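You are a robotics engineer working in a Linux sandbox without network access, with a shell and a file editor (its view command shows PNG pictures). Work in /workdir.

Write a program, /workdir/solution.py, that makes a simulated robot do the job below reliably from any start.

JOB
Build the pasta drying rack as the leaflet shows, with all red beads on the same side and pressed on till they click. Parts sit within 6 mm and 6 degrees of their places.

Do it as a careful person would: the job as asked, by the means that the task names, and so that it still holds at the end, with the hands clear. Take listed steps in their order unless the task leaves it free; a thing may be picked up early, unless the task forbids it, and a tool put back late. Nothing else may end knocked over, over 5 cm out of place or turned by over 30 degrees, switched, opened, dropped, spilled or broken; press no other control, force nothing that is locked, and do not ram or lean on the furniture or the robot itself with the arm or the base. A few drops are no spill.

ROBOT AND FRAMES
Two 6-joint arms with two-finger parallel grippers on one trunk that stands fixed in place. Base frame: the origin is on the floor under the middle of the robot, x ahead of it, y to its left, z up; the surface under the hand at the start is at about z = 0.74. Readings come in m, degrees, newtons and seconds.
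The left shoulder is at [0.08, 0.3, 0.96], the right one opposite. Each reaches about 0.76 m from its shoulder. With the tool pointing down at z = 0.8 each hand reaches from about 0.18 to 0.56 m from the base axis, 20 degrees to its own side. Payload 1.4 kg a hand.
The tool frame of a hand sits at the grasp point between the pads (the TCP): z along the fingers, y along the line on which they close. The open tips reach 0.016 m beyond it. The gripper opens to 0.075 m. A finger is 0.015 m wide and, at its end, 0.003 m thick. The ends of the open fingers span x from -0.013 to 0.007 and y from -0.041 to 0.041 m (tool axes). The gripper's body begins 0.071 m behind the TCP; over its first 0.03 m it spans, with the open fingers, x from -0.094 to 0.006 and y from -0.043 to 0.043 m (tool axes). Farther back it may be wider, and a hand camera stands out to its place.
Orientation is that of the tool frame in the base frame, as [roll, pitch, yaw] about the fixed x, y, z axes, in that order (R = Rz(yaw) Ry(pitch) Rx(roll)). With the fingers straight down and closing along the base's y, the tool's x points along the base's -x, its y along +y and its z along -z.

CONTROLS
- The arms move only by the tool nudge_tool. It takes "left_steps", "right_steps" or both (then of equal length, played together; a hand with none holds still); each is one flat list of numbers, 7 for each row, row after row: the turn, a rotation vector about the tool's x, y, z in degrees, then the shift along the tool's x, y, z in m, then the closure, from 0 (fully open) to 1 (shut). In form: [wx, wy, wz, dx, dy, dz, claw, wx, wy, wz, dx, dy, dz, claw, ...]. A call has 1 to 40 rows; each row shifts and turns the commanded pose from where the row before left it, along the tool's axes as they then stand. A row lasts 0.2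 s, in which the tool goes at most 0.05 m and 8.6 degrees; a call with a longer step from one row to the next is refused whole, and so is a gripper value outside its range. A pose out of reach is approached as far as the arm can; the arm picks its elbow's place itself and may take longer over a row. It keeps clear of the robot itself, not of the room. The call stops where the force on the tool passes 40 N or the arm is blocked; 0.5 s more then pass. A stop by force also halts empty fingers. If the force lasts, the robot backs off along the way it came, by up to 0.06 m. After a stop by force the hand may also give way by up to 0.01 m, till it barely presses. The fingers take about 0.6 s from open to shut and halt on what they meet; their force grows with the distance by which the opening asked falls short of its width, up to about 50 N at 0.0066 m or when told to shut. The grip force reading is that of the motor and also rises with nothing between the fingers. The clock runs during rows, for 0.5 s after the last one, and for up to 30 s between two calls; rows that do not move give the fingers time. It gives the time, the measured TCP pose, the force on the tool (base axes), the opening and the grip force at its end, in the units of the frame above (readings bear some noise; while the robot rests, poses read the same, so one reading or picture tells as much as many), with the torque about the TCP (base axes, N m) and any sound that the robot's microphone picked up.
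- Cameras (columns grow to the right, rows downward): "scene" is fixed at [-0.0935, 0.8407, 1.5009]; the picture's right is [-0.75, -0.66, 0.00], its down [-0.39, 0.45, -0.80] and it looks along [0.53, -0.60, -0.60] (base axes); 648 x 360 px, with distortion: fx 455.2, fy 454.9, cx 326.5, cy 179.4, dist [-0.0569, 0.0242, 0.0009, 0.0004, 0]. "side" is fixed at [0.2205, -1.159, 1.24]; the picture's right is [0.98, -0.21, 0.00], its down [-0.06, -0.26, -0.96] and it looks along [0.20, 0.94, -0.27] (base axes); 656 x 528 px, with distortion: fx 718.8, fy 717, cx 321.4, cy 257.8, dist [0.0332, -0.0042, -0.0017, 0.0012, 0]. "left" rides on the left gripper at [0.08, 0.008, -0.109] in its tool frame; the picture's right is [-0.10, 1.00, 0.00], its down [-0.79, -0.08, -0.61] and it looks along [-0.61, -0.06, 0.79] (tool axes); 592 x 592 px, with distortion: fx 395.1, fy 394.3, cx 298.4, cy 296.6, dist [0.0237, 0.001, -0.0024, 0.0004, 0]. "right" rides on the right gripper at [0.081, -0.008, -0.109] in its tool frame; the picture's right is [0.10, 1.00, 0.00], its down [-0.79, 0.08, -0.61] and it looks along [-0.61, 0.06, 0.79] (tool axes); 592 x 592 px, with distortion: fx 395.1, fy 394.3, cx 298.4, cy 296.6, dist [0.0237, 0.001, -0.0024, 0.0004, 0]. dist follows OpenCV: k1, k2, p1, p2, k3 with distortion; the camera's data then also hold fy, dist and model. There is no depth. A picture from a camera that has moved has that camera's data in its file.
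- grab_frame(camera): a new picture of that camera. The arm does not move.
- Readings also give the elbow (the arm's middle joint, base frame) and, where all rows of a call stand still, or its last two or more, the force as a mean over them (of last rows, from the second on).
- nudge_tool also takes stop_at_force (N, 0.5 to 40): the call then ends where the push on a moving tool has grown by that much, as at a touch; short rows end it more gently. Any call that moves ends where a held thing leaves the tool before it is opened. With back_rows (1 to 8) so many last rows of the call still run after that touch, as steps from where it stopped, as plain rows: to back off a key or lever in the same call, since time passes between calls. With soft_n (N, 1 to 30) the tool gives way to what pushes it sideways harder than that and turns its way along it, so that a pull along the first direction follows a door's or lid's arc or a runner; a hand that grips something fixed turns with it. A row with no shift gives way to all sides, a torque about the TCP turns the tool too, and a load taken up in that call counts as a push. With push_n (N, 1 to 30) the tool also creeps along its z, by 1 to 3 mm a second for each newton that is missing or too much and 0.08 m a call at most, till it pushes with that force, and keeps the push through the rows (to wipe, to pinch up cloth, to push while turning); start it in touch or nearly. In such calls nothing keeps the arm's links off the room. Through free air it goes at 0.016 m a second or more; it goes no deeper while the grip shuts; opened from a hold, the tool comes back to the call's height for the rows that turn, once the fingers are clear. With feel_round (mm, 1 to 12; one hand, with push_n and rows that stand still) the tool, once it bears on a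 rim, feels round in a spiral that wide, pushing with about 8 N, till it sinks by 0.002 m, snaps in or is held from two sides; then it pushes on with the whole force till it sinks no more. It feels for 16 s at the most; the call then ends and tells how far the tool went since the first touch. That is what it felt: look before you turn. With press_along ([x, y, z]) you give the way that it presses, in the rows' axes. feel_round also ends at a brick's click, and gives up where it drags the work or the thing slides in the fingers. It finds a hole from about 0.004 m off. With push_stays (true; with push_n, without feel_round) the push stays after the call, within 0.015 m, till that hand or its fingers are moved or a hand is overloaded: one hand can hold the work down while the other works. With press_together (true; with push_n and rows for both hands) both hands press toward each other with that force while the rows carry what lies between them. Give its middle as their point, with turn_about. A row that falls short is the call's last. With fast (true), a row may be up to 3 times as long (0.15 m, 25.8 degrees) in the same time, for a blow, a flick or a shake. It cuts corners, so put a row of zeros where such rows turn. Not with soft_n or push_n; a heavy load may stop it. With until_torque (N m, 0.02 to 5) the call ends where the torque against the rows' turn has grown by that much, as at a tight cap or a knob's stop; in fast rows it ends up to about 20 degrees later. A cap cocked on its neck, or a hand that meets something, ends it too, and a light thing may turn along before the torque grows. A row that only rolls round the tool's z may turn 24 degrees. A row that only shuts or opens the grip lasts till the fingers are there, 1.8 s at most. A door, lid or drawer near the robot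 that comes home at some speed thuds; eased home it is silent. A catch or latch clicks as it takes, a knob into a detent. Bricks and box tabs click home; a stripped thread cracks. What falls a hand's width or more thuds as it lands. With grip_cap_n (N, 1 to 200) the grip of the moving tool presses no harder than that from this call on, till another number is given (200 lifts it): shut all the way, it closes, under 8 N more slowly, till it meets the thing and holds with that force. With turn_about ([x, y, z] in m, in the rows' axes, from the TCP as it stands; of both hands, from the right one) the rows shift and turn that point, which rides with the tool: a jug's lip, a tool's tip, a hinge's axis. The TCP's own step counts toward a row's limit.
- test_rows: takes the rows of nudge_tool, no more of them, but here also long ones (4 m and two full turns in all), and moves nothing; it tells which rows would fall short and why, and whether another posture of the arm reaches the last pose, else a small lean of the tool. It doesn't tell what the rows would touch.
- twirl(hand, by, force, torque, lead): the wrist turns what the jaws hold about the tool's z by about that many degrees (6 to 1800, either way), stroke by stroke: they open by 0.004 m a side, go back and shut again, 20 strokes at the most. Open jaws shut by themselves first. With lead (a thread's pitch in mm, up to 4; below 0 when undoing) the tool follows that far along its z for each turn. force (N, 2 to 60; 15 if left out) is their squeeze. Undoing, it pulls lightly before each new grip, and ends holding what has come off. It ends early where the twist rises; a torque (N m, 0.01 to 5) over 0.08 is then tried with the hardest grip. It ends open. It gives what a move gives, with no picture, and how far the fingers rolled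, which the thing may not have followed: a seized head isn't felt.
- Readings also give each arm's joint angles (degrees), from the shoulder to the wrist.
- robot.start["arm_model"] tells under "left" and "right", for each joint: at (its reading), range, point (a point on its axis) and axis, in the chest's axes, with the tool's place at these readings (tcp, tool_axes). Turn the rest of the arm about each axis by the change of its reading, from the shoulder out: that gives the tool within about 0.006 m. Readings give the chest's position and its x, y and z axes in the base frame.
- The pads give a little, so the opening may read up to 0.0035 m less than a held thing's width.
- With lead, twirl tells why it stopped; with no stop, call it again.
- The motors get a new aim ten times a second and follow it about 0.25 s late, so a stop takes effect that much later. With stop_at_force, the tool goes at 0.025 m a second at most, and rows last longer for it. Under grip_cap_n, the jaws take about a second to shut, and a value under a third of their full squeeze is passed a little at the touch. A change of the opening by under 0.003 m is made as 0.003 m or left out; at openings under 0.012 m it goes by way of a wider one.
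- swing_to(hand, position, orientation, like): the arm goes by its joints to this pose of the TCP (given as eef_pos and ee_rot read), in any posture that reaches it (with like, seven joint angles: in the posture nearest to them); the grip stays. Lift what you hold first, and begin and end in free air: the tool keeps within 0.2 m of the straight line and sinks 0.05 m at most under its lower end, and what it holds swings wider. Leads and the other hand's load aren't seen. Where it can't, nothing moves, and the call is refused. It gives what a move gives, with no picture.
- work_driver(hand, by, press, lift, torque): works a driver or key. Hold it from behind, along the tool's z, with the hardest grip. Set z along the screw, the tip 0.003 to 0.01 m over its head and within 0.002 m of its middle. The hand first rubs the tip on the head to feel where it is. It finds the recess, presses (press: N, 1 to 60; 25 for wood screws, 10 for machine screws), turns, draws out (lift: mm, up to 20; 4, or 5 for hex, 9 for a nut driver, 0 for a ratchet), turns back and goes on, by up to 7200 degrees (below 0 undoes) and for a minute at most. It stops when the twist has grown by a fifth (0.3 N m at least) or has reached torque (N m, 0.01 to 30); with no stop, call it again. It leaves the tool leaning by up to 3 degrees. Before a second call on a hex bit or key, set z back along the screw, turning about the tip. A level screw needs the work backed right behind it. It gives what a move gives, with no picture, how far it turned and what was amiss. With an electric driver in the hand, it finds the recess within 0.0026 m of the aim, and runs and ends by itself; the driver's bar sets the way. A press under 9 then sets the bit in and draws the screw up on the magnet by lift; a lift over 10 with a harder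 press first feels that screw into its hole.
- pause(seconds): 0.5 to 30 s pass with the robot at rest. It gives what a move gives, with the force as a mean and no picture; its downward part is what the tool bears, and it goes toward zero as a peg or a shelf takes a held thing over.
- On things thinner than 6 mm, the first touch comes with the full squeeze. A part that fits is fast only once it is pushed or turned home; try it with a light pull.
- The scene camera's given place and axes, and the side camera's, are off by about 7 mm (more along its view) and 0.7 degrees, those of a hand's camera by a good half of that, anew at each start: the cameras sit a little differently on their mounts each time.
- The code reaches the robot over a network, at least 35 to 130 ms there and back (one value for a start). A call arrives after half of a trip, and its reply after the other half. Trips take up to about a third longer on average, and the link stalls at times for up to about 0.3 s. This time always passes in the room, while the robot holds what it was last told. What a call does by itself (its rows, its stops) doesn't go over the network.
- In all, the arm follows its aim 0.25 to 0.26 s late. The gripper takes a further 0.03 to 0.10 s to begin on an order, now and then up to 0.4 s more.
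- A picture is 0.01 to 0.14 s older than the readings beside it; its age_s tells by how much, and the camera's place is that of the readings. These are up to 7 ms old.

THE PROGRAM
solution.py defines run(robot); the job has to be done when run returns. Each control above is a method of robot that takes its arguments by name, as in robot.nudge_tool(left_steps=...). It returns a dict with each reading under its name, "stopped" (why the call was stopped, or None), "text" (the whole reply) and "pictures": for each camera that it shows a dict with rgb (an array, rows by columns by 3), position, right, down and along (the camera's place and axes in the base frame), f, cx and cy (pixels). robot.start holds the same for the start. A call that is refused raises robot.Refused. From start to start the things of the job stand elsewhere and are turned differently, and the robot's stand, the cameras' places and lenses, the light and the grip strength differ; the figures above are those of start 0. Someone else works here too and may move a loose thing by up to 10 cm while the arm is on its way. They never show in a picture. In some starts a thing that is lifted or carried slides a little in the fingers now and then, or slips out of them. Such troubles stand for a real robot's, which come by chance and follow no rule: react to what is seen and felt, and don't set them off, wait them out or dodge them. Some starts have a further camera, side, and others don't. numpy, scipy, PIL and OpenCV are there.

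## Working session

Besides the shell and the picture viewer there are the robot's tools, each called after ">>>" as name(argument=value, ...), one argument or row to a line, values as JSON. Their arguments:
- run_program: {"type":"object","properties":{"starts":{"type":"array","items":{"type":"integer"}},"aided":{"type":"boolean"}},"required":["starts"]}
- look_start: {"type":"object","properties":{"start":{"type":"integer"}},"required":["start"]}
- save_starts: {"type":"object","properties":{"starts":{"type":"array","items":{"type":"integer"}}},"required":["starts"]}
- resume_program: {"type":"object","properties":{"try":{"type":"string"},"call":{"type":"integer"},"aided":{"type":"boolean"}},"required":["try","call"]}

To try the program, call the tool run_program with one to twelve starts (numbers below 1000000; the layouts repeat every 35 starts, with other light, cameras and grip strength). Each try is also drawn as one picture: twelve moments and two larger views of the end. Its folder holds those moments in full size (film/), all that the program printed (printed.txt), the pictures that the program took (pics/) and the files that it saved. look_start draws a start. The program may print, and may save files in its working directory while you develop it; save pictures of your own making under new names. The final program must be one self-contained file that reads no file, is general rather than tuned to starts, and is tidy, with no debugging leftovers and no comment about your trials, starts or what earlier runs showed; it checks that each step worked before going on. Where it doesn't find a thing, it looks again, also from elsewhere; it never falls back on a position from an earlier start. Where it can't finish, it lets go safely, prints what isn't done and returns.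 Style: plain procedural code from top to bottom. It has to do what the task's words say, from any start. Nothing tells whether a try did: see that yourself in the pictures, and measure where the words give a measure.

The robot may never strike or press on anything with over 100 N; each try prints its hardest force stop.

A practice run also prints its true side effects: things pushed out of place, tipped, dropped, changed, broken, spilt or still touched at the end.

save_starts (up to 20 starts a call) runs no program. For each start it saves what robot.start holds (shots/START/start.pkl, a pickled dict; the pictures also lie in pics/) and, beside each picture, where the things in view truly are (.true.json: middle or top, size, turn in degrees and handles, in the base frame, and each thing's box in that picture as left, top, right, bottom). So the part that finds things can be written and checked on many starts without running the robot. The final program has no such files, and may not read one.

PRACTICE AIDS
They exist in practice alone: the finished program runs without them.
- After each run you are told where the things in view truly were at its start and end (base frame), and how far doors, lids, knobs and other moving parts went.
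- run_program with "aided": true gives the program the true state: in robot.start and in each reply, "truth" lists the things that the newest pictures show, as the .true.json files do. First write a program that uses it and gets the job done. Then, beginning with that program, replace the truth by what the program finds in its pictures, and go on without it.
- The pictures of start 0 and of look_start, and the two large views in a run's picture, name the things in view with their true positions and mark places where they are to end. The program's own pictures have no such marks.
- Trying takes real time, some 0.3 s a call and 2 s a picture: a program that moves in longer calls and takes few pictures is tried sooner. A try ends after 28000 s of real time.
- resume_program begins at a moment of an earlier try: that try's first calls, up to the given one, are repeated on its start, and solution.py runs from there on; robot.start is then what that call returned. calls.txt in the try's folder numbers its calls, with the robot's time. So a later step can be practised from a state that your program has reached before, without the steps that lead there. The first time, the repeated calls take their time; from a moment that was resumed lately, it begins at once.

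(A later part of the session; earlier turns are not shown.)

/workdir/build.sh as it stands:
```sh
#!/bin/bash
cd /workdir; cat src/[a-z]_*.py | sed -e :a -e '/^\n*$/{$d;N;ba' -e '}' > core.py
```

```bash
cd /workdir && cat src/k_handling.py src/l_foot.py src/m_uprights.py src/n_tray.py
```

```text
# ---------------------------------------------------------------- taking and leaving things

BACK = shift(0, 0, -0.06)
WEIGHTS = {'upright': ((0, 0, 0.16), 1.3), 'tray': ((0, 0, 0), 0.8), 'rod': ((0.11, 0, 0), 0.22)}


def raised(T, height):
    return shift(0, 0, height) @ T


def choose(options, width, ignore=(), most=np.inf):
    """Of options (cost, hand, tool poses, plan), the plan that best keeps the arm from its limits and from things."""
    around, fingers, rated = {hand: obstacles(hand, ignore, False) for hand in HANDS}, hand_balls(width), []
    for cost, hand, poses, plan in options:
        found = list(itertools.takewhile(lambda entry: entry[1] > 2, (joints_for(hand, T) for T in poses)))
        if len(found) == len(poses):
            rated.append((cost + sum(math.exp(-room / 7) for _, room in found), hand, poses, [q for q, _ in found], plan))
    least, best = most, None
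    for cost, hand, poses, postures, plan in sorted(rated, key=lambda entry: entry[0]):
        for T, q in zip(poses, postures):
            if cost < least:
                balls = arm_balls(hand, q, fingers)
                # The farther a part is from the fingertips, the less exactly its place is known.
                room = (gaps(balls, around[hand]) / (0.002 + 0.06 * length(balls[:, :3] - T[:3, 3]).clip(0, 0.2))).min()
                cost += 2 * math.exp(-2 * room) if room > 0 else np.inf
        if cost < least:
            least, best = cost, plan
    log('choose', round(least, 2), len(rated))
    if best is None:
        raise NoWay('no arm can do it from there')
    return best


def park(hand):
    arms[hand]['closure'] = 1.0
    travel(hand, PARK[hand])


def go(hand, T, then=()):
    """Takes the tool to a pose, from where it will go on to others. An idle arm that is in the way is parked."""
    other, tool = OTHER[hand], tool_balls(hand)
    q, room = joints_for(hand, T)
    if room < 0.5:
        raise NoWay('a place is out of reach')
    if not held(other):
        theirs = obstacles(hand)['arm']
        if min(between_arms(arm_balls(hand, joints_for(hand, U)[0], tool), theirs) for U in (T, *then)) < 0.03:
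            park(other)
    try:
        travel(hand, q)
    except NoWay:
        if held(other):
            raise
        park(other)
        travel(hand, q)


def watch(hands, *names):
    """Looks with the hands' cameras, and makes sure that each thing is seen by one of them."""
    seen = [name for hand in hands for name in look(hand, names)]
    for name in names:
        if name not in seen:
            raise Unseen(name)


def approach(hand, name, grip, opening, tolerance, back=BACK):
    """Brings the open fingers round a thing; grip is the tool's pose in the thing's frame."""
    near = grip @ shift(*back[:3, 3] * 0.47)
    arms[hand]['closure'] = 1 - opening / 0.075
    go(hand, where(name) @ grip @ back, [where(name) @ grip])
    watch([hand], name)
    arms[hand]['way out'] = where(name) @ grip @ back
    slide(hand, where(name) @ near)
    watch([hand], name)
    settle(hand, where(name) @ near, tolerance * 2)
    slide(hand, where(name) @ grip, 0.006)
    settle(hand, where(name) @ grip, tolerance)
    watch([hand], name)
    if not settle(hand, where(name) @ grip, tolerance) and not settle(hand, where(name) @ grip, tolerance * 1.6):
        raise Failed('the fingers do not get round the ' + name)


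def bear(hand, name):
    """Lets the arm allow for the weight of what it holds, or for none."""
    middle, weight = WEIGHTS.get(name and name.split()[0], ((0, 0, 0), 0))
    arms[hand]['load'] = apply(frames[name]['pose'] if name else np.eye(4), middle), np.array([0, 0, -weight])
    arms[hand]['trim'] = np.zeros(6)


def pinch(hand, name, width):
    set_fingers(hand, 0)
    arms[hand]['held width'] = arms[hand]['width']
    log('  width', arms[hand]['width'])
    if not width - 0.004 < arms[hand]['width'] < width + 0.003:
        raise Failed('the fingers missed the ' + name)


def clasp(hand, name, grip, flat):
    """Lets a thing that the fingers have pinched ride on the hand."""
    set_play(name, spread([0.7, 1, 0.7], [1.5, 1, 1.5]), grip)
    loosen(name, 1)
    attach(name, hand)
    insist(name, hand, np.eye(4), spread([50, 0.2, 50], [0.2 if flat else 50, 50, 0.2 if flat else 50]), grip)
    set_play(name, spread([2, 0.3, 2], [0.7, 3, 0.7]), grip)
    bear(hand, name)
    arms[hand]['way out'] = None


def let_go(hand, name, parent, opening, way_out):
    attach(name, parent)
    bear(hand, None)
    arms[hand]['way out'] = way_out
    set_fingers(hand, opening)


def withdraw(hand):
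    """Takes a hand back out of the tight place that it is in, if any."""
    if arms[hand].get('way out') is not None:
        slide(hand, arms[hand]['way out'])
        arms[hand]['way out'] = None


def holding(name, T):
    """The tool's pose that puts the held thing at T."""
    return T @ inverse(frames[name]['pose'])


def miss_of(name, T, point=np.eye(4)):
    """How far a frame on a thing is from T, in mm and degrees."""
    return twist_of(inverse(T) @ where(name) @ point) / spread(1, 1)


def enter(hand, name, point, mouth, check):
    """Puts a frame on the held thing into the opening at mouth(), whose x axis leads in. Joints that start from
    rest jerk, so it takes a run-up. Runs that end short of the opening show how to correct the aim."""
    aim, gains = np.zeros(6), itertools.chain([0.9, 0.6, 0.5], itertools.repeat(0.35))

    def tool_for(depth):
        return holding(name, mouth() @ shift(depth * MM, 0, 0) @ from_twist((aim + aside) * spread(1, 1)) @ inverse(point))

    def run_to(depth):
        start, near = tool_for(-25), tool_for(-10)
        path = straight(hand, where(hand), start, 0.008)[0]
        glide(hand, path + path[-1:] + straight(hand, start, near, 0.005)[0] + straight(hand, near, tool_for(depth), 0.003)[0])

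    def rehearse():
        run_to(-3)
        miss = miss_of(name, mouth() @ shift(-3 * MM, 0, 0), point)
        aim[:] = np.clip(aim - next(gains) * (miss - aside), [-5] * 3 + [-1] * 3, [5] * 3 + [1] * 3)

    def looked(pushed):
        check(pushed)
        return miss_of(name, mouth(), point)

    for attempt, (y, z) in enumerate(((0, 0), (0, 0), (0, 1.3), (0, -1.3), (1.3, 0), (-1.3, 0))):
        aside = np.array([0, y, z, 0, 0, 0])
        for _ in range(1 if attempt else 3):
            rehearse()
        for _ in range(3):
            surprise = length((miss_of(name, mouth(), point) - looked(0))[1:3])
            log('  surprise', surprise.round(1))
            rehearse()
            if surprise < 0.8:
                break
        run_to(8)
        log('  pushed', miss_of(name, mouth(), point).round(1))
        miss = looked(1)
        log('  seen', miss.round(1), 'aim', aim.round(1))
        if 1 < miss[0] < 5 and length(miss[1:3]) < 1.5:
            slide(hand, tool_for(11), 0.003)
            miss = looked(1)
            log('  seen', miss.round(1))
        if miss[0] > 5 and length(miss[1:3]) < 2.5:
            return
    raise Failed('the %s does not go in' % name)


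# ---------------------------------------------------------------- the foot

def outline(half_x, half_y):
    """Balls along the edge of a flat thing."""
    return np.array([(x, y, 4, 0) for x in np.linspace(-half_x, half_x, 15) for y in np.linspace(-half_y, half_y, 9)
                     if abs(x) == half_x or abs(y) == half_y]) * MM


def on_the_table(name):
    """The blocks that a thing may meet when it is drawn over the table."""
    around = obstacles('left', family(name), False)
    return {key: around[key][1:] for key in ('into', 'half', 'round')} | {'arm': None}


def site_cost(T, around):
    """How awkward it is to build on a foot at T: the holes must be in reach, and the wrists need room at the parts."""
    x, y = T[:2, 3]
    bearing = math.atan2(y, x) / DEG
    beads, heads = (abs(apply(inverse(T), [where(name)[:3, 3] for name in names])) for names in (BEADS, RODS))
    gap = clearance(moved_balls(T, outline(134.3, 73.7)), around)
    return (math.exp((0.015 - gap) / 0.008) + math.exp((math.hypot(x, y) - 0.625) / 0.025)
            + math.exp((0.175 - beads[:, 1].min()) / 0.017) + math.exp((0.065 - length((heads[:, :2] - 0.115).clip(0)).min()) / 0.02)
            + (((heading(T) - bearing + 12) % 180 - 90) / 12) ** 2 + ((bearing - 5) / 20) ** 2)


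def drag_way(name, goal, edge):
    """Poses on a way over the table that keeps a thing clear of the others, or None."""
    around, start, ways = on_the_table(name), where(name), []
    turn = (heading(goal) - heading(start) + 180) % 360 - 180
    shares = np.linspace(0, 1, int(max(length((goal - start)[:2, 3]) / 0.006, abs(turn) / 2)) + 3)
    for bow in [np.zeros(2)] + list(state['random'].normal(size=(60, 2)) * 0.04):
        way = [on_table(*start[:2, 3] + (goal - start)[:2, 3] * share + bow * math.sin(share * math.pi), heading(start) + turn * share)
               for share in shares]
        room = [clearance(moved_balls(T, edge), around) for T in way]
        ways.append((min(min(room) - min(0.02, room[0], room[-1]), 0) - 0.02 * length(bow), way))
    spare, way = max(ways, key=lambda entry: entry[0])
    return way if spare > -0.008 else None


def draw(name, goal, grips, edge, opening):
    """Takes hold of a thing and draws it over the table toward a goal, as far as one grip allows.
    The grips are given as the tool's pose on the thing and the width between the fingers."""
    options, ways = [], filter(None, (drag_way(name, goal @ rot_z(flip), edge) for flip in (0, 180)))
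    for whole, share, hand, (grip, width) in itertools.product(ways, (1, 0.7, 0.4), HANDS, grips):
        way = whole[:math.ceil(len(whole) * share)]
        poses = [way[i] @ grip for i in np.linspace(0, len(way) - 1, 5).astype(int)] + [way[i] @ grip @ BACK for i in (0, -1)]
        options.append((len(whole) / 10 + 5 * (1 - share), hand, poses, (hand, grip, width, way)))
    hand, grip, width, way = choose(options, opening, [name])
    park(OTHER[hand])
    approach(hand, name, grip, opening, spread(2.5, [1.5, 3, 1.5]))
    pinch(hand, name, width)
    hold = inverse(where(name)) @ where(hand)
    attach(name, hand)
    try:
        glide(hand, [joints_for(hand, T @ hold)[0] for T in way[1:]])
    finally:
        let_go(hand, name, None, opening, where(hand) @ BACK)
        put_on_table(name, where(name), 6, 3)
    withdraw(hand)
    take_view(hand, name)
    watch([hand], name)


def set_up_foot():
    """Draws the foot to where both arms can work on the rack, if it does not stand well."""
    grips = [(shift(side * SOCKET * MM, 0, 0.045) @ rot_z(turn) @ rot_y(180 - pitch), 0.0386 if turn % 180 else 0.0524)
             for side, turn, pitch in itertools.product((-1, 1), range(0, 360, 90), range(-30, 61, 10))]
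    for _ in range(5):
        around, now = on_the_table('foot'), where('foot')
        sites = [on_table(x, y, math.atan2(y, x) / DEG + turn) for x in np.arange(0.46, 0.7, 0.01)
                 for y in np.arange(-0.3, 0.3, 0.01) for turn in (66, 72, 78, 84, 90)]
        costs = [site_cost(T, around) + length((T - now)[:2, 3]) * 2 for T in sites]
        log('site', round(site_cost(now, around), 2), round(min(costs), 2), sites[np.argmin(costs)][:2, 3], round(heading(sites[np.argmin(costs)])))
        if site_cost(now, around) < min(costs) + 0.7:
            return
        draw('foot', sites[np.argmin(costs)], grips, outline(134.3, 73.7), 0.072)


# ---------------------------------------------------------------- the uprights

def socket(side):
    """The seat in the foot's right socket (-1) or left one (1)."""
    return shift(math.copysign(SOCKET * MM, side * where('foot')[1, 0]), 0, PLATE_TOP * MM)


def socket_poses(side, flip, grip):
    seat = where('foot') @ socket(side) @ rot_z(flip)
    return [seat @ grip, seat @ grip @ BACK, raised(seat, 0.06) @ grip]


def take_upright(side):
    options = []
    for name, hand, turn, along, pitch, flip in itertools.product(UPRIGHTS, HANDS, (90, -90), np.arange(0, 0.1, 0.015),
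                                                                  range(10, 91, 10), (0, 180)):
        if frames[name]['parent'] != 'foot':
            grip = shift(0, 0, 0.217) @ rot_z(turn) @ shift(-along, 0, 0) @ rot_y(180 - pitch)
            poses = [where(name) @ grip, where(name) @ grip @ BACK, raised(where(name), 0.05) @ grip]
            options.append((along * 25, hand, poses + socket_poses(side, flip, grip), (name, hand, grip)))
    name, hand, grip = choose(options, 0.036)
    approach(hand, name, grip, 0.036, spread([2, 0.8, 2], [1, 3, 1]))
    pinch(hand, name, 0.016)
    clasp(hand, name, grip, True)
    slide(hand, holding(name, where(name) @ shift(0, 0, 0.05)))
    watch([hand], name)
    return name


def fit_upright(side):
    """Stands an upright in a socket."""
    name = in_hand(UPRIGHTS) or take_upright(side)
    hand = carrier(name)
    eye, grip = OTHER[hand], inverse(frames[name]['pose'])
    seat = socket(side) @ rot_z(choose([(0, hand, socket_poses(side, flip, grip), flip) for flip in (0, 180)], 0.036))

    def above(height):
        return where('foot') @ seat @ shift(0, 0, height * MM)

    go(hand, holding(name, above(60)), [holding(name, above(0)) @ BACK])
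    take_view(eye, name, 'foot', np.eye(4), spread([1, 1, 3], 2), [holding(name, above(0)) @ BACK])
    watch([eye, hand], name, 'foot')
    arms[hand]['way out'] = holding(name, above(60))
    slide(hand, holding(name, above(45)), 0.005)
    for height in (42, 37, 32, 26, 12, 0, -6):
        if height > 20:
            settle(hand, above(height), spread([0.6, 0.6, 1.5], 1), frames[name]['pose'])
        else:
            slide(hand, holding(name, above(height)), 0.004)
        watch([eye], name, 'foot')
        log(' ', height, miss_of(name, above(0)).round(1))
        if miss_of(name, above(max(height, 0)))[2] > 9:
            raise Failed('the %s is caught on its socket' % name)
    if miss_of(name, above(0))[2] > 4:
        raise Failed('the %s does not go down' % name)
    let_go(hand, name, 'foot', 0.036, where(hand) @ BACK)
    set_play(name, spread(0.5, [1, 1, 1.5]))
    loosen(name, 1)
    withdraw(hand)
    watch([eye, hand], name, 'foot')
    miss = miss_of(name, above(0))
    log('upright', miss.round(1))
    if abs(miss).max() > 3.5:
        raise Failed('the %s does not stand in its socket' % name)
    insist(name, 'foot', seat, spread(0.3, 0.5))
    set_play(name, spread(0.15, 0.4))


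# ---------------------------------------------------------------- the tray

TILTS = (0, 8, 16, 24)      # far from the shoulder the hand has to lean, and the tray tips with it


def tray_grips():
    """Grips on the tray's walls, each with how much its weight twists it between the pads."""
    for wall, across in zip((0, 90, 180, 270), (54.5, 77.5) * 2):
        for along, turn, pitch in itertools.product((0, -25, 25), (0, 180), range(-30, 61, 10)):
            tips = rot_z(wall) @ shift(along * MM, across * MM, (7.5 + 0.08 * abs(pitch)) * MM) @ rot_z(turn)
            yield tips @ rot_y(180 - pitch) @ shift(0, 0, -0.015), abs(along) / 50 + across / 100


def tipped(grip, tilt, height=0):
    """A turn of the tray that lifts its far side, about a line so many mm up the gripped wall."""
    x, y, _ = grip[:3, 1] * (grip[:3, 1] @ grip[:3, 3])
    wall = round(math.atan2(-x, y) / math.pi * 2) * 90
    hinge = rot_z(wall) @ shift(0, (78 if wall % 180 else 55) * MM, height * MM)
    return hinge @ rot_x(-tilt) @ inverse(hinge)


def tray_place(flip=0, out=0, height=0):
    """The tray's pose so many mm toward the robot from its place, and above it."""
    return where('foot') @ shift(0, math.copysign(out * MM, -where('foot')[0, 1]), (PLATE_TOP + height) * MM) @ rot_z(flip)


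def laying(hand, grips):
    """Options for the way to lay the tray down, for each of these grips."""
    for flip in (0, 180):
        places = [tray_place(flip, out, height) for out, height in ((0, 4), (0, 45), (50, 45), (90, 45), (150, 45))]
        for grip, tilt in itertools.product(grips, TILTS):
            yield tilt / 12, hand, list(places @ (tipped(grip, tilt) @ grip)), (flip, tilt)


def bring_tray_near():
    """Draws the tray to a free place in front of the left shoulder, with a long wall toward it."""
    around, edge, now = on_the_table('tray'), outline(78, 55), where('tray')
    sites = {(reach, bearing): raised(SHOULDER['left'], TABLE - 0.96) @ rot_z(bearing) @ shift(reach, 0, 0) @ rot_z(90)
             for reach in np.arange(0.36, 0.6, 0.02) for bearing in range(-40, 50, 3)}

    def cost(key):
        gap = clearance(moved_balls(sites[key], edge), around)
        return math.exp((0.02 - gap) / 0.01) + math.exp((key[0] - 0.48) / 0.04) + 4 * length((sites[key] - now)[:2, 3])

    draw('tray', sites[min(sites, key=cost)], [(grip, 0.002) for grip, _ in tray_grips()], edge, 0.02)


def taking_tray():
    """Options for a grip that takes the tray from where it is and can lay it on the foot."""
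    T = where('tray')
    for (grip, twist), hand in itertools.product(tray_grips(), HANDS):
        leans = [(tilt, tipped(grip, tilt, 13)) for tilt in TILTS]
        leans = [(tilt, lean) for tilt, lean in leans if joints_for(hand, T @ lean @ grip)[1] > 2]
        for (tilt, lean), (cost, _, poses, _) in itertools.product(leans, laying(hand, [grip]) if leans else ()):
            taking = [raised(T, 0.004) @ lean @ grip, T @ lean @ grip @ BACK, raised(T, 0.05) @ lean @ grip]
            yield twist + cost + tilt / 12, hand, taking + poses, (hand, grip, lean, tilt)


def take_tray():
    for most in (4, 5, 6, np.inf):
        try:
            hand, grip, lean, tilt = choose(taking_tray(), 0.02, ['tray'], most)
            break
        except NoWay:
            if most == np.inf or frames['tray']['parent']:
                raise
            bring_tray_near()
    log('tilt', tilt)
    approach(hand, 'tray', lean @ grip, 0.02, spread([3, 2, 2], [1.5, 3, 1.5]))
    pinch(hand, 'tray', 0.002)
    frames['tray']['pose'] = frames['tray']['pose'] @ lean
    clasp(hand, 'tray', grip, True)
    slide(hand, raised(where(hand), 0.05))
    watch([hand], 'tray')


def place_tray():
    """Lays the tray on the middle of the foot."""
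    if not in_hand(['tray']):
        take_tray()
    hand = carrier('tray')
    eye, grip = OTHER[hand], inverse(frames['tray']['pose'])
    flip, tilt = choose(laying(hand, [grip]), 0.02)
    log('tilt', tilt)

    def tray_at(out, height):
        return tray_place(flip, out, height) @ tipped(grip, tilt)

    way = [holding('tray', tray_at(out, height)) for out, height in ((150, 45), (70, 45), (0, 45), (0, 0))]
    go(hand, way[0], way)
    watch([hand], 'tray')
    slide(hand, holding('tray', tray_at(0, 45)), 0.007)
    arms[hand]['way out'] = where(hand)
    for height in (40, 10, 2, -2):
        watch([hand], 'tray', 'foot')
        log(' ', height, miss_of('tray', tray_at(0, 0)).round(1))
        slide(hand, holding('tray', tray_at(0, height)), 0.005)
        if height > 0:
            settle(hand, tray_at(0, height), spread([1.2, 1.2, 2], 1.2), frames['tray']['pose'])
    let_go(hand, 'tray', 'foot', 0.015 + tilt / 4000, raised(where(hand), 0.04))
    frames['tray']['pose'] = frames['tray']['pose'] @ tipped(grip, -tilt)
    set_play('tray', spread([3, 3, 0], [0, 0, 1.5]))
    loosen('tray', 1)
    insist('tray', 'foot', inverse(where('foot')) @ tray_place(flip), spread([50, 50, 0.3], [0.2, 0.2, 50]))
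    withdraw(hand)
    watch([hand], 'tray')
    take_view(eye, 'tray', 'foot')
    watch([eye], 'tray')
    miss = miss_of('tray', tray_place(flip))
    log('tray', miss.round(1))
    if length(miss[:2]) > 3.5 or abs(miss[5]) > 3.5:
        raise Failed('the tray is off the middle')
```

```bash
cd /workdir && cat src/o_rods.py src/p_beads.py src/q_job.py dev.py o.sh
```

```text
# ---------------------------------------------------------------- the rods

TIP = shift(ROD_TIP * MM, 0, 0)
HOME = ROD_TIP - HEAD_HALF      # how far the tip lies beyond the first crossbar's outer face in the end
HALFWAY, NEAR_SECOND, THROUGH = 100, 188, 228       # where the grip may be changed, and before and in the second crossbar


def bars():
    """The right upright and the left one."""
    return sorted(UPRIGHTS, key=lambda name: where(name)[1, 3])


def hole(upright, index):
    """The mouth of a hole on a crossbar's right face, in the upright's frame, with x leading in. Hole 0 is farthest."""
    leftward = where(upright)[1, 0] > 0
    return rot_z(0 if leftward else 180) @ shift(-BAR_HALF * MM, HOLES[index] * MM, HOLE_HEIGHT * MM)


def rod_place(index, depth=HOME):
    """The pose of a rod whose tip is so many mm in, on the line through two holes."""
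    first, second = (where(name) @ hole(name, index) for name in bars())
    x = unit(second[:3, 3] - first[:3, 3])
    y = unit(np.cross(first[:3, 2], x))
    return pose(np.c_[x, y, np.cross(x, y)], first[:3, 3]) @ shift((depth - ROD_TIP) * MM, 0, 0)


def rod_in(index):
    return next((name for name in RODS if frames[name].get('hole') == index), None)


def shaken(times):
    """Allows for the rack and its parts having been pushed about, with the rods still in their holes."""
    for name, share in (('foot', 0.4), (UPRIGHTS[0], 1), (UPRIGHTS[1], 1)):
        loosen(name, times * share)
    for name in filter(None, map(rod_in, range(6))):
        loosen(name, times * 0.5)
        for upright, along in zip(bars(), (HEAD_HALF, HEAD_HALF + 2 * SOCKET)):
            insist(name, upright, hole(upright, frames[name]['hole']) @ shift(0, 0, -0.4 * MM),
                   spread([1e3, 0.5, 0.5], 1e4), shift(along * MM, 0, 0))


def lay_rod(name, index, depth, unsure):
    """Takes in that a rod lies in its two holes, at a depth that is so many mm unsure."""
    put(name, bars()[1], inverse(where(bars()[1])) @ rod_place(index, depth), spread([unsure, 20, 20], [0, 5, 5]))
    set_play(name, spread([2, 0.3, 0.3], [0, 0.3, 0.3]), TIP)
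    frames[name]['hole'] = index
    shaken(0)


def threading(index, last):
    """For each spin of the hand about the rod: the rod's poses on its way in, up to a depth."""
    places = [rod_place(index, depth) for depth in (-35, last / 2, last)]
    return {spin: [T @ rot_x(spin) for T in places] for spin in range(-120, 11, 10)}


def rod_grip(pitch, spin=0, along=-3):
    return rot_x(spin) @ shift(along * MM, 0, 0.003) @ rot_y(180 - pitch)


def grasp_rod(name, grip):
    approach('right', name, grip, 0.033, spread([1.2, 1, 1.2], [1.5, 2, 1]))
    pinch('right', name, 0.023 if grip[0, 3] < HEAD_HALF * MM else 0.012)
    clasp('right', name, grip, False)
    insist(name, 'right', inverse(grip) @ TIP, spread([50, 1, 50], 50), TIP)


def take_rod(index):
    """Takes a rod by its head, or by its shaft where the head lies too near the trunk."""
    options, loose = [], [name for name in RODS if 'hole' not in frames[name]]
    for last, along, extra in ((THROUGH, -3, 0), (HALFWAY, -3, 2), (HALFWAY, 80, 2.5), (HALFWAY, 120, 3)):
        ways = threading(index, last)
        for name, pitch, spin in itertools.product(loose, range(-10, 51, 5), ways):
            grip, T = rod_grip(pitch, 0, along), where(name)
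            poses = [T @ grip, T @ grip @ BACK, raised(T, 0.04) @ grip] + [U @ grip for U in ways[spin]]
            options.append((extra + abs(pitch - 35) / 40 - T[1, 3], 'right', poses, (name, grip)))
    name, grip = choose(options, 0.033)
    grasp_rod(name, grip)
    slide('right', raised(where('right'), 0.04))
    watch(['right'], name)
    return name


def change_grip(name, ahead):
    """Leaves a rod in the first crossbar, and takes its head anew in a grip that suits the poses ahead."""
    let_go('right', name, bars()[0], 0.033, where('right') @ BACK)
    set_play(name, spread([2, 0.5, 0.5], [0, 3, 3]), shift((ROD_TIP - HALFWAY + BAR_HALF) * MM, 0, 0))
    loosen(name, 1)
    withdraw('right')
    watch(HANDS[::-1], name)
    grips = [(abs(pitch - 40) / 40, rod_grip(pitch, spin)) for pitch in range(20, 71, 10) for spin in range(-90, 91, 10)]
    grasp_rod(name, choose([(cost, 'right', [where(name) @ grip @ BACK] + [T @ grip for T in [where(name)] + ahead], grip)
                            for cost, grip in grips], 0.033, [name]))


def thread_rod(index):
    """Puts a rod through both crossbars and leaves it there."""
    name, (first, second) = in_hand(RODS) or take_rod(index), bars()
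    spin, last = choose([(extra, 'right', [holding(name, T) for T in way], (spin, last))
                         for last, extra in ((THROUGH, 0), (HALFWAY, 2)) for spin, way in threading(index, last).items()], 0.033)
    log('spin', spin, last)

    def rod_at(depth):
        return rod_place(index, depth) @ rot_x(spin)

    def check(pushed, *uprights):
        loosen(name, 0.1 + 0.3 * pushed)
        shaken(0.3 + 0.7 * pushed)
        watch(HANDS[::-1], name, *uprights)

    def advance(depth, upright=first):
        slide('right', holding(name, rod_at(depth)), 0.006)
        if depth == NEAR_SECOND:
            take_view('left', name, second, TIP, spread([1.5, 0.5, 0.5], 1), [holding(name, rod_at(HOME))])
        check(0.7, upright)
        log('  at', depth, miss_of(name, rod_at(depth) @ TIP, TIP).round(1))
        if length(miss_of(name, rod_at(depth))[:3]) > 13:
            raise Failed('the %s is stuck' % name)

    go('right', holding(name, rod_at(-35)), [holding(name, rod_at(depth)) for depth in (last / 2, last)])
    arms['left']['closure'] = 1.0
    take_view('left', name, first, TIP, spread([1.5, 0.5, 0.5], 1), [holding(name, rod_at(depth)) for depth in (0, last / 2, last)])
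    check(1, first)
    arms['right']['way out'] = holding(name, rod_at(-35))
    enter('right', name, TIP, lambda: rod_at(0) @ TIP, lambda pushed: check(pushed, first))
    advance(30)
    if last == HALFWAY:
        advance(HALFWAY)
        change_grip(name, [rod_at(depth) for depth in (NEAR_SECOND, THROUGH)])
    advance(NEAR_SECOND, second)
    enter('right', name, TIP, lambda: rod_at(2 * SOCKET) @ TIP, lambda pushed: check(pushed, second))
    around, fingers = obstacles('right'), hand_balls(arms['right']['width'])
    advance(max(depth for depth in range(THROUGH, HOME + 3) if depth == THROUGH
                or gaps(moved_balls(holding(name, rod_at(depth)), fingers), around).min() > -0.003), second)
    depth = min(HOME, HOME + miss_of(name, rod_place(index))[0])
    let_go('right', name, second, 0.033, shift(*-rod_place(index)[:3, 0] * 0.04) @ where('right'))
    lay_rod(name, index, depth, 1.5)
    withdraw('right')


def head_grip(index):
    """The tool's pose on the head of a rod in the rack, in the rod's frame: as nearly in line as the arm allows."""
    options, T = [], rod_place(index)
    for pitch, spin in itertools.product(range(40, 91, 10), range(-150, 31, 15)):
        grip = rot_x(spin) @ shift(-0.009, 0, 0.002) @ rot_y(180 - pitch)
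        poses = [T @ shift(-0.004, 0, 0) @ grip, T @ grip @ BACK, T @ shift(-0.05, 0, 0) @ grip]
        options.append((press_cost('right', poses[0], T[:3, 0]), 'right', poses, grip))
    return choose(options, 0.032)


def push_home(index):
    """Pushes a rod's head against the crossbar with the fingertips, unless it is seen to be there."""
    name, grip = rod_in(index), head_grip(index)
    tips = apply(grip, [-0.002, 0, 0.016])

    def tool_for(beyond):
        return rod_place(index, HOME + beyond - HEAD_HALF) @ shift(*-tips) @ grip

    for beyond in (3, 5, 7, None):
        shaken(1)
        take_view('left', name, bars()[0], np.eye(4), spread([0.5, 3, 3], 5), [tool_for(7)])
        watch(['left'], name, bars()[0])
        log('home', miss_of(name, rod_place(index)).round(1), round(doubt(name, bars()[0])[0] / MM, 1))
        if miss_of(name, rod_place(index))[0] > -3.5 and doubt(name, bars()[0])[0] < 1.5 * MM:
            return
        if beyond is None:
            raise Failed('the %s does not go home' % name)
        arms['right']['closure'] = 0.95
        go('right', tool_for(-35), [tool_for(0)])
        watch(['right'], name, bars()[0])
        arms['right']['way out'] = tool_for(-35)
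        slide('right', tool_for(beyond), 0.004)
        withdraw('right')
        lay_rod(name, index, HOME - 1, 5)


def fit_rod(index):
    if not rod_in(index):
        thread_rod(index)
    push_home(index)


# ---------------------------------------------------------------- the beads

MOUTH = shift(BEAD_HALF * MM, 0, 0)
BEAD_DEPTH = 12         # how far a bead goes onto its rod
LONGEST_LEAD = 0.112    # a command farther from the tool than this would count as a blocked arm


def press_cost(hand, T, way):
    """How ill an arm presses this way with its tool at T: by how far it gives, and how near its limits it is commanded."""
    q = joints_for(hand, T)[0]
    command = tool_at(hand, q + screws(links(hand, q)).T @ np.r_[way, np.cross(T[:3, 3], way)] * 22 / STIFFNESS)
    return length((command - T)[:3, 3]) * 20 + 2 * math.exp(-max(joints_for(hand, command)[1], -20) / 5)


def bead_place(rod, depth=BEAD_DEPTH):
    """The bead's pose so many mm onto a rod."""
    return where(rod) @ TIP @ rot_z(180) @ shift((depth - BEAD_HALF) * MM, 0, 0)


def capping(rod, grip):
    """Options for the left hand's spin about a rod, with a bead in this grip."""
    for spin in range(-30, 151, 15):
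        poses = [bead_place(rod, depth) @ rot_x(spin) @ grip for depth in (4, -40)]
        yield press_cost('left', poses[0], -where(rod)[:3, 0]), 'left', poses, spin


def take_bead(rod):
    options, loose = [], [name for name in BEADS if frames[name]['parent'] not in RODS]
    for pitch, lean in itertools.product(range(10, 51, 5), (0, 8, 16)):
        sin, cos, depth = math.sin(pitch * DEG), math.cos(pitch * DEG), 6.3 - lean / 10      # the tips clear the rails
        grip = rot_x(lean) @ shift((3 - 16 * sin) * MM, 0, (16 * cos + 7 * sin - depth) * MM) @ rot_y(180 - pitch)
        for name, slope, (cost, hand, poses, _) in itertools.product(loose, (20, 55), capping(rod, grip)):
            back = shift(*grip[:3, :3].T @ [-math.cos(slope * DEG), 0, math.sin(slope * DEG)] * 0.06)
            poses = [where(name) @ grip, where(name) @ grip @ back, raised(where(name), 0.015) @ grip] + poses
            options.append((cost + lean / 25 - where(name)[1, 3], hand, poses, (name, grip, back)))
    name, grip, back = choose(options, 0.033, ['strip'])
    approach('left', name, grip, 0.033, spread([0.9, 1, 0.9], [2, 2, 1.5]), back)
    pinch('left', name, 0.023)
    clasp('left', name, grip, False)
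    slide('left', raised(where('left'), 0.015), 0.004)
    watch(['left'], name)
    return name


def press_on(rod):
    """Presses bead and rod together with a growing force till the bead clicks. Tells whether it did."""
    axis, forces = where(rod)[:3, 0], dict.fromkeys(HANDS, 0.0)
    start = {hand: tool_at(hand, arms[hand]['q'], True) for hand in HANDS}

    def gone(hand):
        return (tool_at(hand, arms[hand]['q'], True) - start[hand])[:3, 3]

    def command(hand, force):
        end, outward = (where(rod) @ TIP, axis) if hand == 'left' else (where(rod), -axis)
        arms[hand]['load'] = (inverse(where(hand)) @ end)[:3, 3], outward * force
        ahead = min(0, axis @ gone(hand)) if hand == 'left' else 0
        return friction(hand, joints_for(hand, shift(*axis * ahead) @ start[hand], True)[0])[0]

    state['heard'] = ''
    try:
        for force in np.arange(3, 33, 1.5):
            for hand in HANDS:
                lead = length((tool_at(hand, command(hand, force), True) - start[hand])[:3, 3] - gone(hand))
                if lead < LONGEST_LEAD and force < forces[OTHER[hand]] + 9:
                    forces[hand] = force
            send({hand: [command(hand, forces[hand])] * 2 for hand in HANDS})
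            if clicked() or max(forces.values()) < force or max(length(gone(hand)) for hand in HANDS) > 0.03:
                break
        log('press', clicked(), forces, *[(where(rod)[:3, :3].T @ gone(hand) / MM).round(1) for hand in HANDS])
        send({hand: [command(hand, forces[hand] * share) for share in np.linspace(1, 0, 8)] for hand in HANDS})
    finally:
        for hand in HANDS:
            bear(hand, None)
    return clicked()


def clicked():
    return 'click' in state['heard'] or 'snap' in state['heard']


def fit_bead(index):
    """Presses a bead onto a rod's tip, while the other hand holds the rod's head against it."""
    rod = rod_in(index)
    name = in_hand(BEADS) or take_bead(rod)
    spin = choose(capping(rod, inverse(frames[name]['pose'])), 0.033)

    def bead_at(depth):
        return bead_place(rod, depth) @ rot_x(spin)

    def check(pushed):
        loosen(name, 0.1 + 0.2 * pushed)
        shaken(0.3 + 0.7 * pushed)
        watch(HANDS[::-1], name, rod)

    go('left', holding(name, bead_at(-35)), [holding(name, bead_at(0))])
    approach('right', rod, head_grip(index), 0.032, spread([1.5, 0.8, 1.5], [1.5, 3, 1.5]))
    pinch('right', rod, 0.023)
    check(1)
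    arms['left']['way out'] = holding(name, bead_at(-35))
    enter('left', name, MOUTH, lambda: bead_at(BEAD_HALF), check)
    if not press_on(rod):
        raise Failed('the %s does not click' % name)
    let_go('left', name, rod, 0.033, shift(*where(rod)[:3, 0] * 0.04) @ where('left'))
    put(name, rod, inverse(where(rod)) @ bead_place(rod), spread([1, 0.3, 0.3], [0, 0.5, 0.5]))
    set_fingers('right', 0.032)
    for hand in HANDS:
        withdraw(hand)
    check(1)
    log('bead', miss_of(name, bead_place(rod)).round(1), miss_of(rod, rod_place(index)).round(1))


# ---------------------------------------------------------------- the job

def look_around(found):
    """Takes pictures from where the arms are, then from the lookouts, till found(pictures) holds."""
    pictures = [take_picture(camera) for camera in sorted(state['lenses'], key=lambda camera: camera != 'side')]
    if found(pictures):
        return True
    for count in range(0, 6, 2):
        for hand in HANDS:
            if not held(hand):
                for q in LOOKOUTS[hand][count:count + 2]:
                    travel(hand, np.array(q, float), 0.07)
                    pictures.append(take_picture(hand))
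                park(hand)
                if found(pictures + [take_picture('scene')]):
                    return True
    return False


def recover(trouble):
    """Gets the hands out of where a step has left them, and finds out where things are now."""
    for hand in HANDS:
        name = held(hand)
        if name and arms[hand]['width'] < arms[hand]['held width'] * 0.5:
            attach(name, None)
            frames[name]['lost'] = True
            bear(hand, None)
            for camera in state['lenses']:
                take_picture(camera)
            checkpoint('dropped')
            raise Failed('the %s was dropped' % name)
        if not name and arms[hand].get('way out') is not None:
            set_fingers(hand, max(0.033, arms[hand]['width']))
        withdraw(hand)
    if isinstance(trouble, Unseen):
        lowest = lineage(trouble.name)[0]
        if not carrier(lowest) and not look_around(lambda pictures: find_near(lowest, pictures)):
            raise Failed('the %s is not found again' % lowest)


def attempt(step, *arguments):
    for left in (3, 2, 1, 0):
        try:
            return step(*arguments)
        except Failed as trouble:
            log('TROUBLE', trouble)
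            checkpoint('trouble')
            if not left:
                raise
            recover(trouble)


def steps():
    return ([(survey,), (set_up_foot,), (fit_upright, -1), (fit_upright, 1), (place_tray,)]
            + [(step, index) for step in (fit_rod, fit_bead) for index in range(6)] + [(park, hand) for hand in HANDS])
"""Development harness: logs, checkpoints."""
import os,sys,time,pickle,traceback,shutil
os.environ['OMP_NUM_THREADS']='1'
from devtools import *
cv2.setNumThreads(1)
class Wrap:
    def __init__(s,robot,n): s.r=robot;s.n=n;s.start=robot.start;s.Refused=robot.Refused;s.truth=robot.start.get('truth');s.rows=[]
    def __getattr__(s,k):
        f=getattr(s.r,k)
        def call(**a):
            s.n+=1;r=f(**a)
            if r.get('truth'): s.truth=r['truth']
            s.rows.append((s.n,k,{x:y for x,y in r.items() if x not in('pictures','truth','arm_model')},{h:arms[h]['command'].copy() for h in HANDS}))
            t=[l for l in r['text'].split('\n') if not l.startswith(('time','left_','right_','chest','left joints','right joints')) and l.strip() and k!='grab_frame']
            if t: log('   >>',' | '.join(t)[:300])
            return r
        return call
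OUT=None
def log(*a):
    if OUT: print(state['robot'].n if 'robot' in state else '',*a,file=OUT,flush=True)
    else: print(*a)
core.log=log
def belief():
    return snapshot(),{k:v for k,v in state.items() if k not in('robot','reply','cov')}
def checkpoint(tag=''):
    n=state['robot'].n;pickle.dump(belief(),open('ck_%d.pkl'%n,'wb'));log('CK',tag,'t=%.0f'%state['reply']['time'],'cpu=%.0f'%time.process_time())
core.checkpoint=checkpoint
def load_belief(f):
    b,st=pickle.load(open(f,'rb'));state.update(st);restore(b)
_take=core.take_picture;_follow=core.follow
def take(camera,reply=None):
    p=_take(camera,reply)
    if OUT:
        os.makedirs('looks',exist_ok=True);n=state['robot'].n
        pickle.dump((belief(),camera,cv2.imencode('.png',p['rgb'])[1],state['robot'].truth),open('looks/%d.pkl'%n,'wb'))
    return p
core.take_picture=take
def follow_(picture,names,watched):
    b={n:frames[n]['pose'] for n in watched};c0=where(picture['camera']);B={n:inverse(c0)@where(n) for n in watched}
    seen=_follow(picture,names,watched)
    if watched and OUT:
        sh=fit(picture,[m for n in watched for m in family(n) if m in names],1)[0];sh={n:(overall(x),sum(c for _,c in x.values())) for n in watched for x in [{m:sh[m] for m in family(n) if m in sh}]}
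        log('  look',picture['camera'][:5],' '.join('%s:%.2f/%d d%.1f/%.1f'%(n.replace(' ',''),*sh.get(n,(0,0)),length((inverse(b[n])@frames[n]['pose'])[:3,3])/MM,length(twist_of(inverse(b[n])@frames[n]['pose'])[3:])/DEG) for n in watched))
    return seen
core.follow=follow_
def load_look(run,n):
    (b,st),camera,png,truth=pickle.load(open('/workdir/runs/%s/looks/%d.pkl'%(run,n),'rb'));state.update(st);restore(b)
    p=_take(camera,{'pictures':{camera:{'rgb':cv2.imdecode(png,1)}}});p['truth']=truth;return p
def sync():
    for h in HANDS:
        T=arms[h]['command'];take_readings(state['robot'].swing_to(hand=h,position=T[:3,3].tolist(),orientation=Rotation.from_matrix(T[:3,:3]).as_euler('xyz',degrees=True).tolist()))
def harness(robot,job,resume=None,do_sync=False):
    global OUT
    OUT=open('out.txt','w');n=int(resume.split('_')[-1][:-4]) if resume else 0
    w=Wrap(robot,n)
    if resume: load_belief('/workdir/runs/'+resume);state.update(robot=w,reply=robot.start);log('replay dq',*[(read_joints(robot.start,h)-arms[h]['q']).round(2) for h in HANDS]);(sync() if do_sync else take_readings(robot.start))
    else: begin(w)
    try: job()
    except Failed as e: log('FAILED',e,[f.name for f in traceback.extract_tb(e.__traceback__)][2:])
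    except Exception: log(traceback.format_exc())
    checkpoint('end');pickle.dump(w.rows,open('rows.pkl','wb'))
def truth_now(camera='scene'):
    return state['robot'].grab_frame(camera=camera).get('truth')
def whole(first=0,last=99):
    for i,s in enumerate(core.steps()):
        if first<=i<=last:
            log('STEP',i,s[0].__name__,*s[1:]);core.attempt(*s);checkpoint('step %d'%i)
#!/bin/bash
# o.sh [run] : shows the log of a run
d=${1:-$(ls -d runs/* | tail -1 | cut -d/ -f2)}; sed -e 's/  */ /g' -e 's/\[ /[/g' runs/$d/out.txt | cut -c1-${W:-140}
```

```bash
cd /workdir && ./build.sh && python -c "import core" && cat solution.py && ls runs | tail -5 && df -h /workdir | tail -1
```

```text
import sys
sys.path.insert(0,'/workdir')
from dev import *
def run(robot): harness(robot,whole)
030_start26
031_start26
031_start7
032_start26
032_start7
/dev/vda        252G  4.2G   77G   6% /
```

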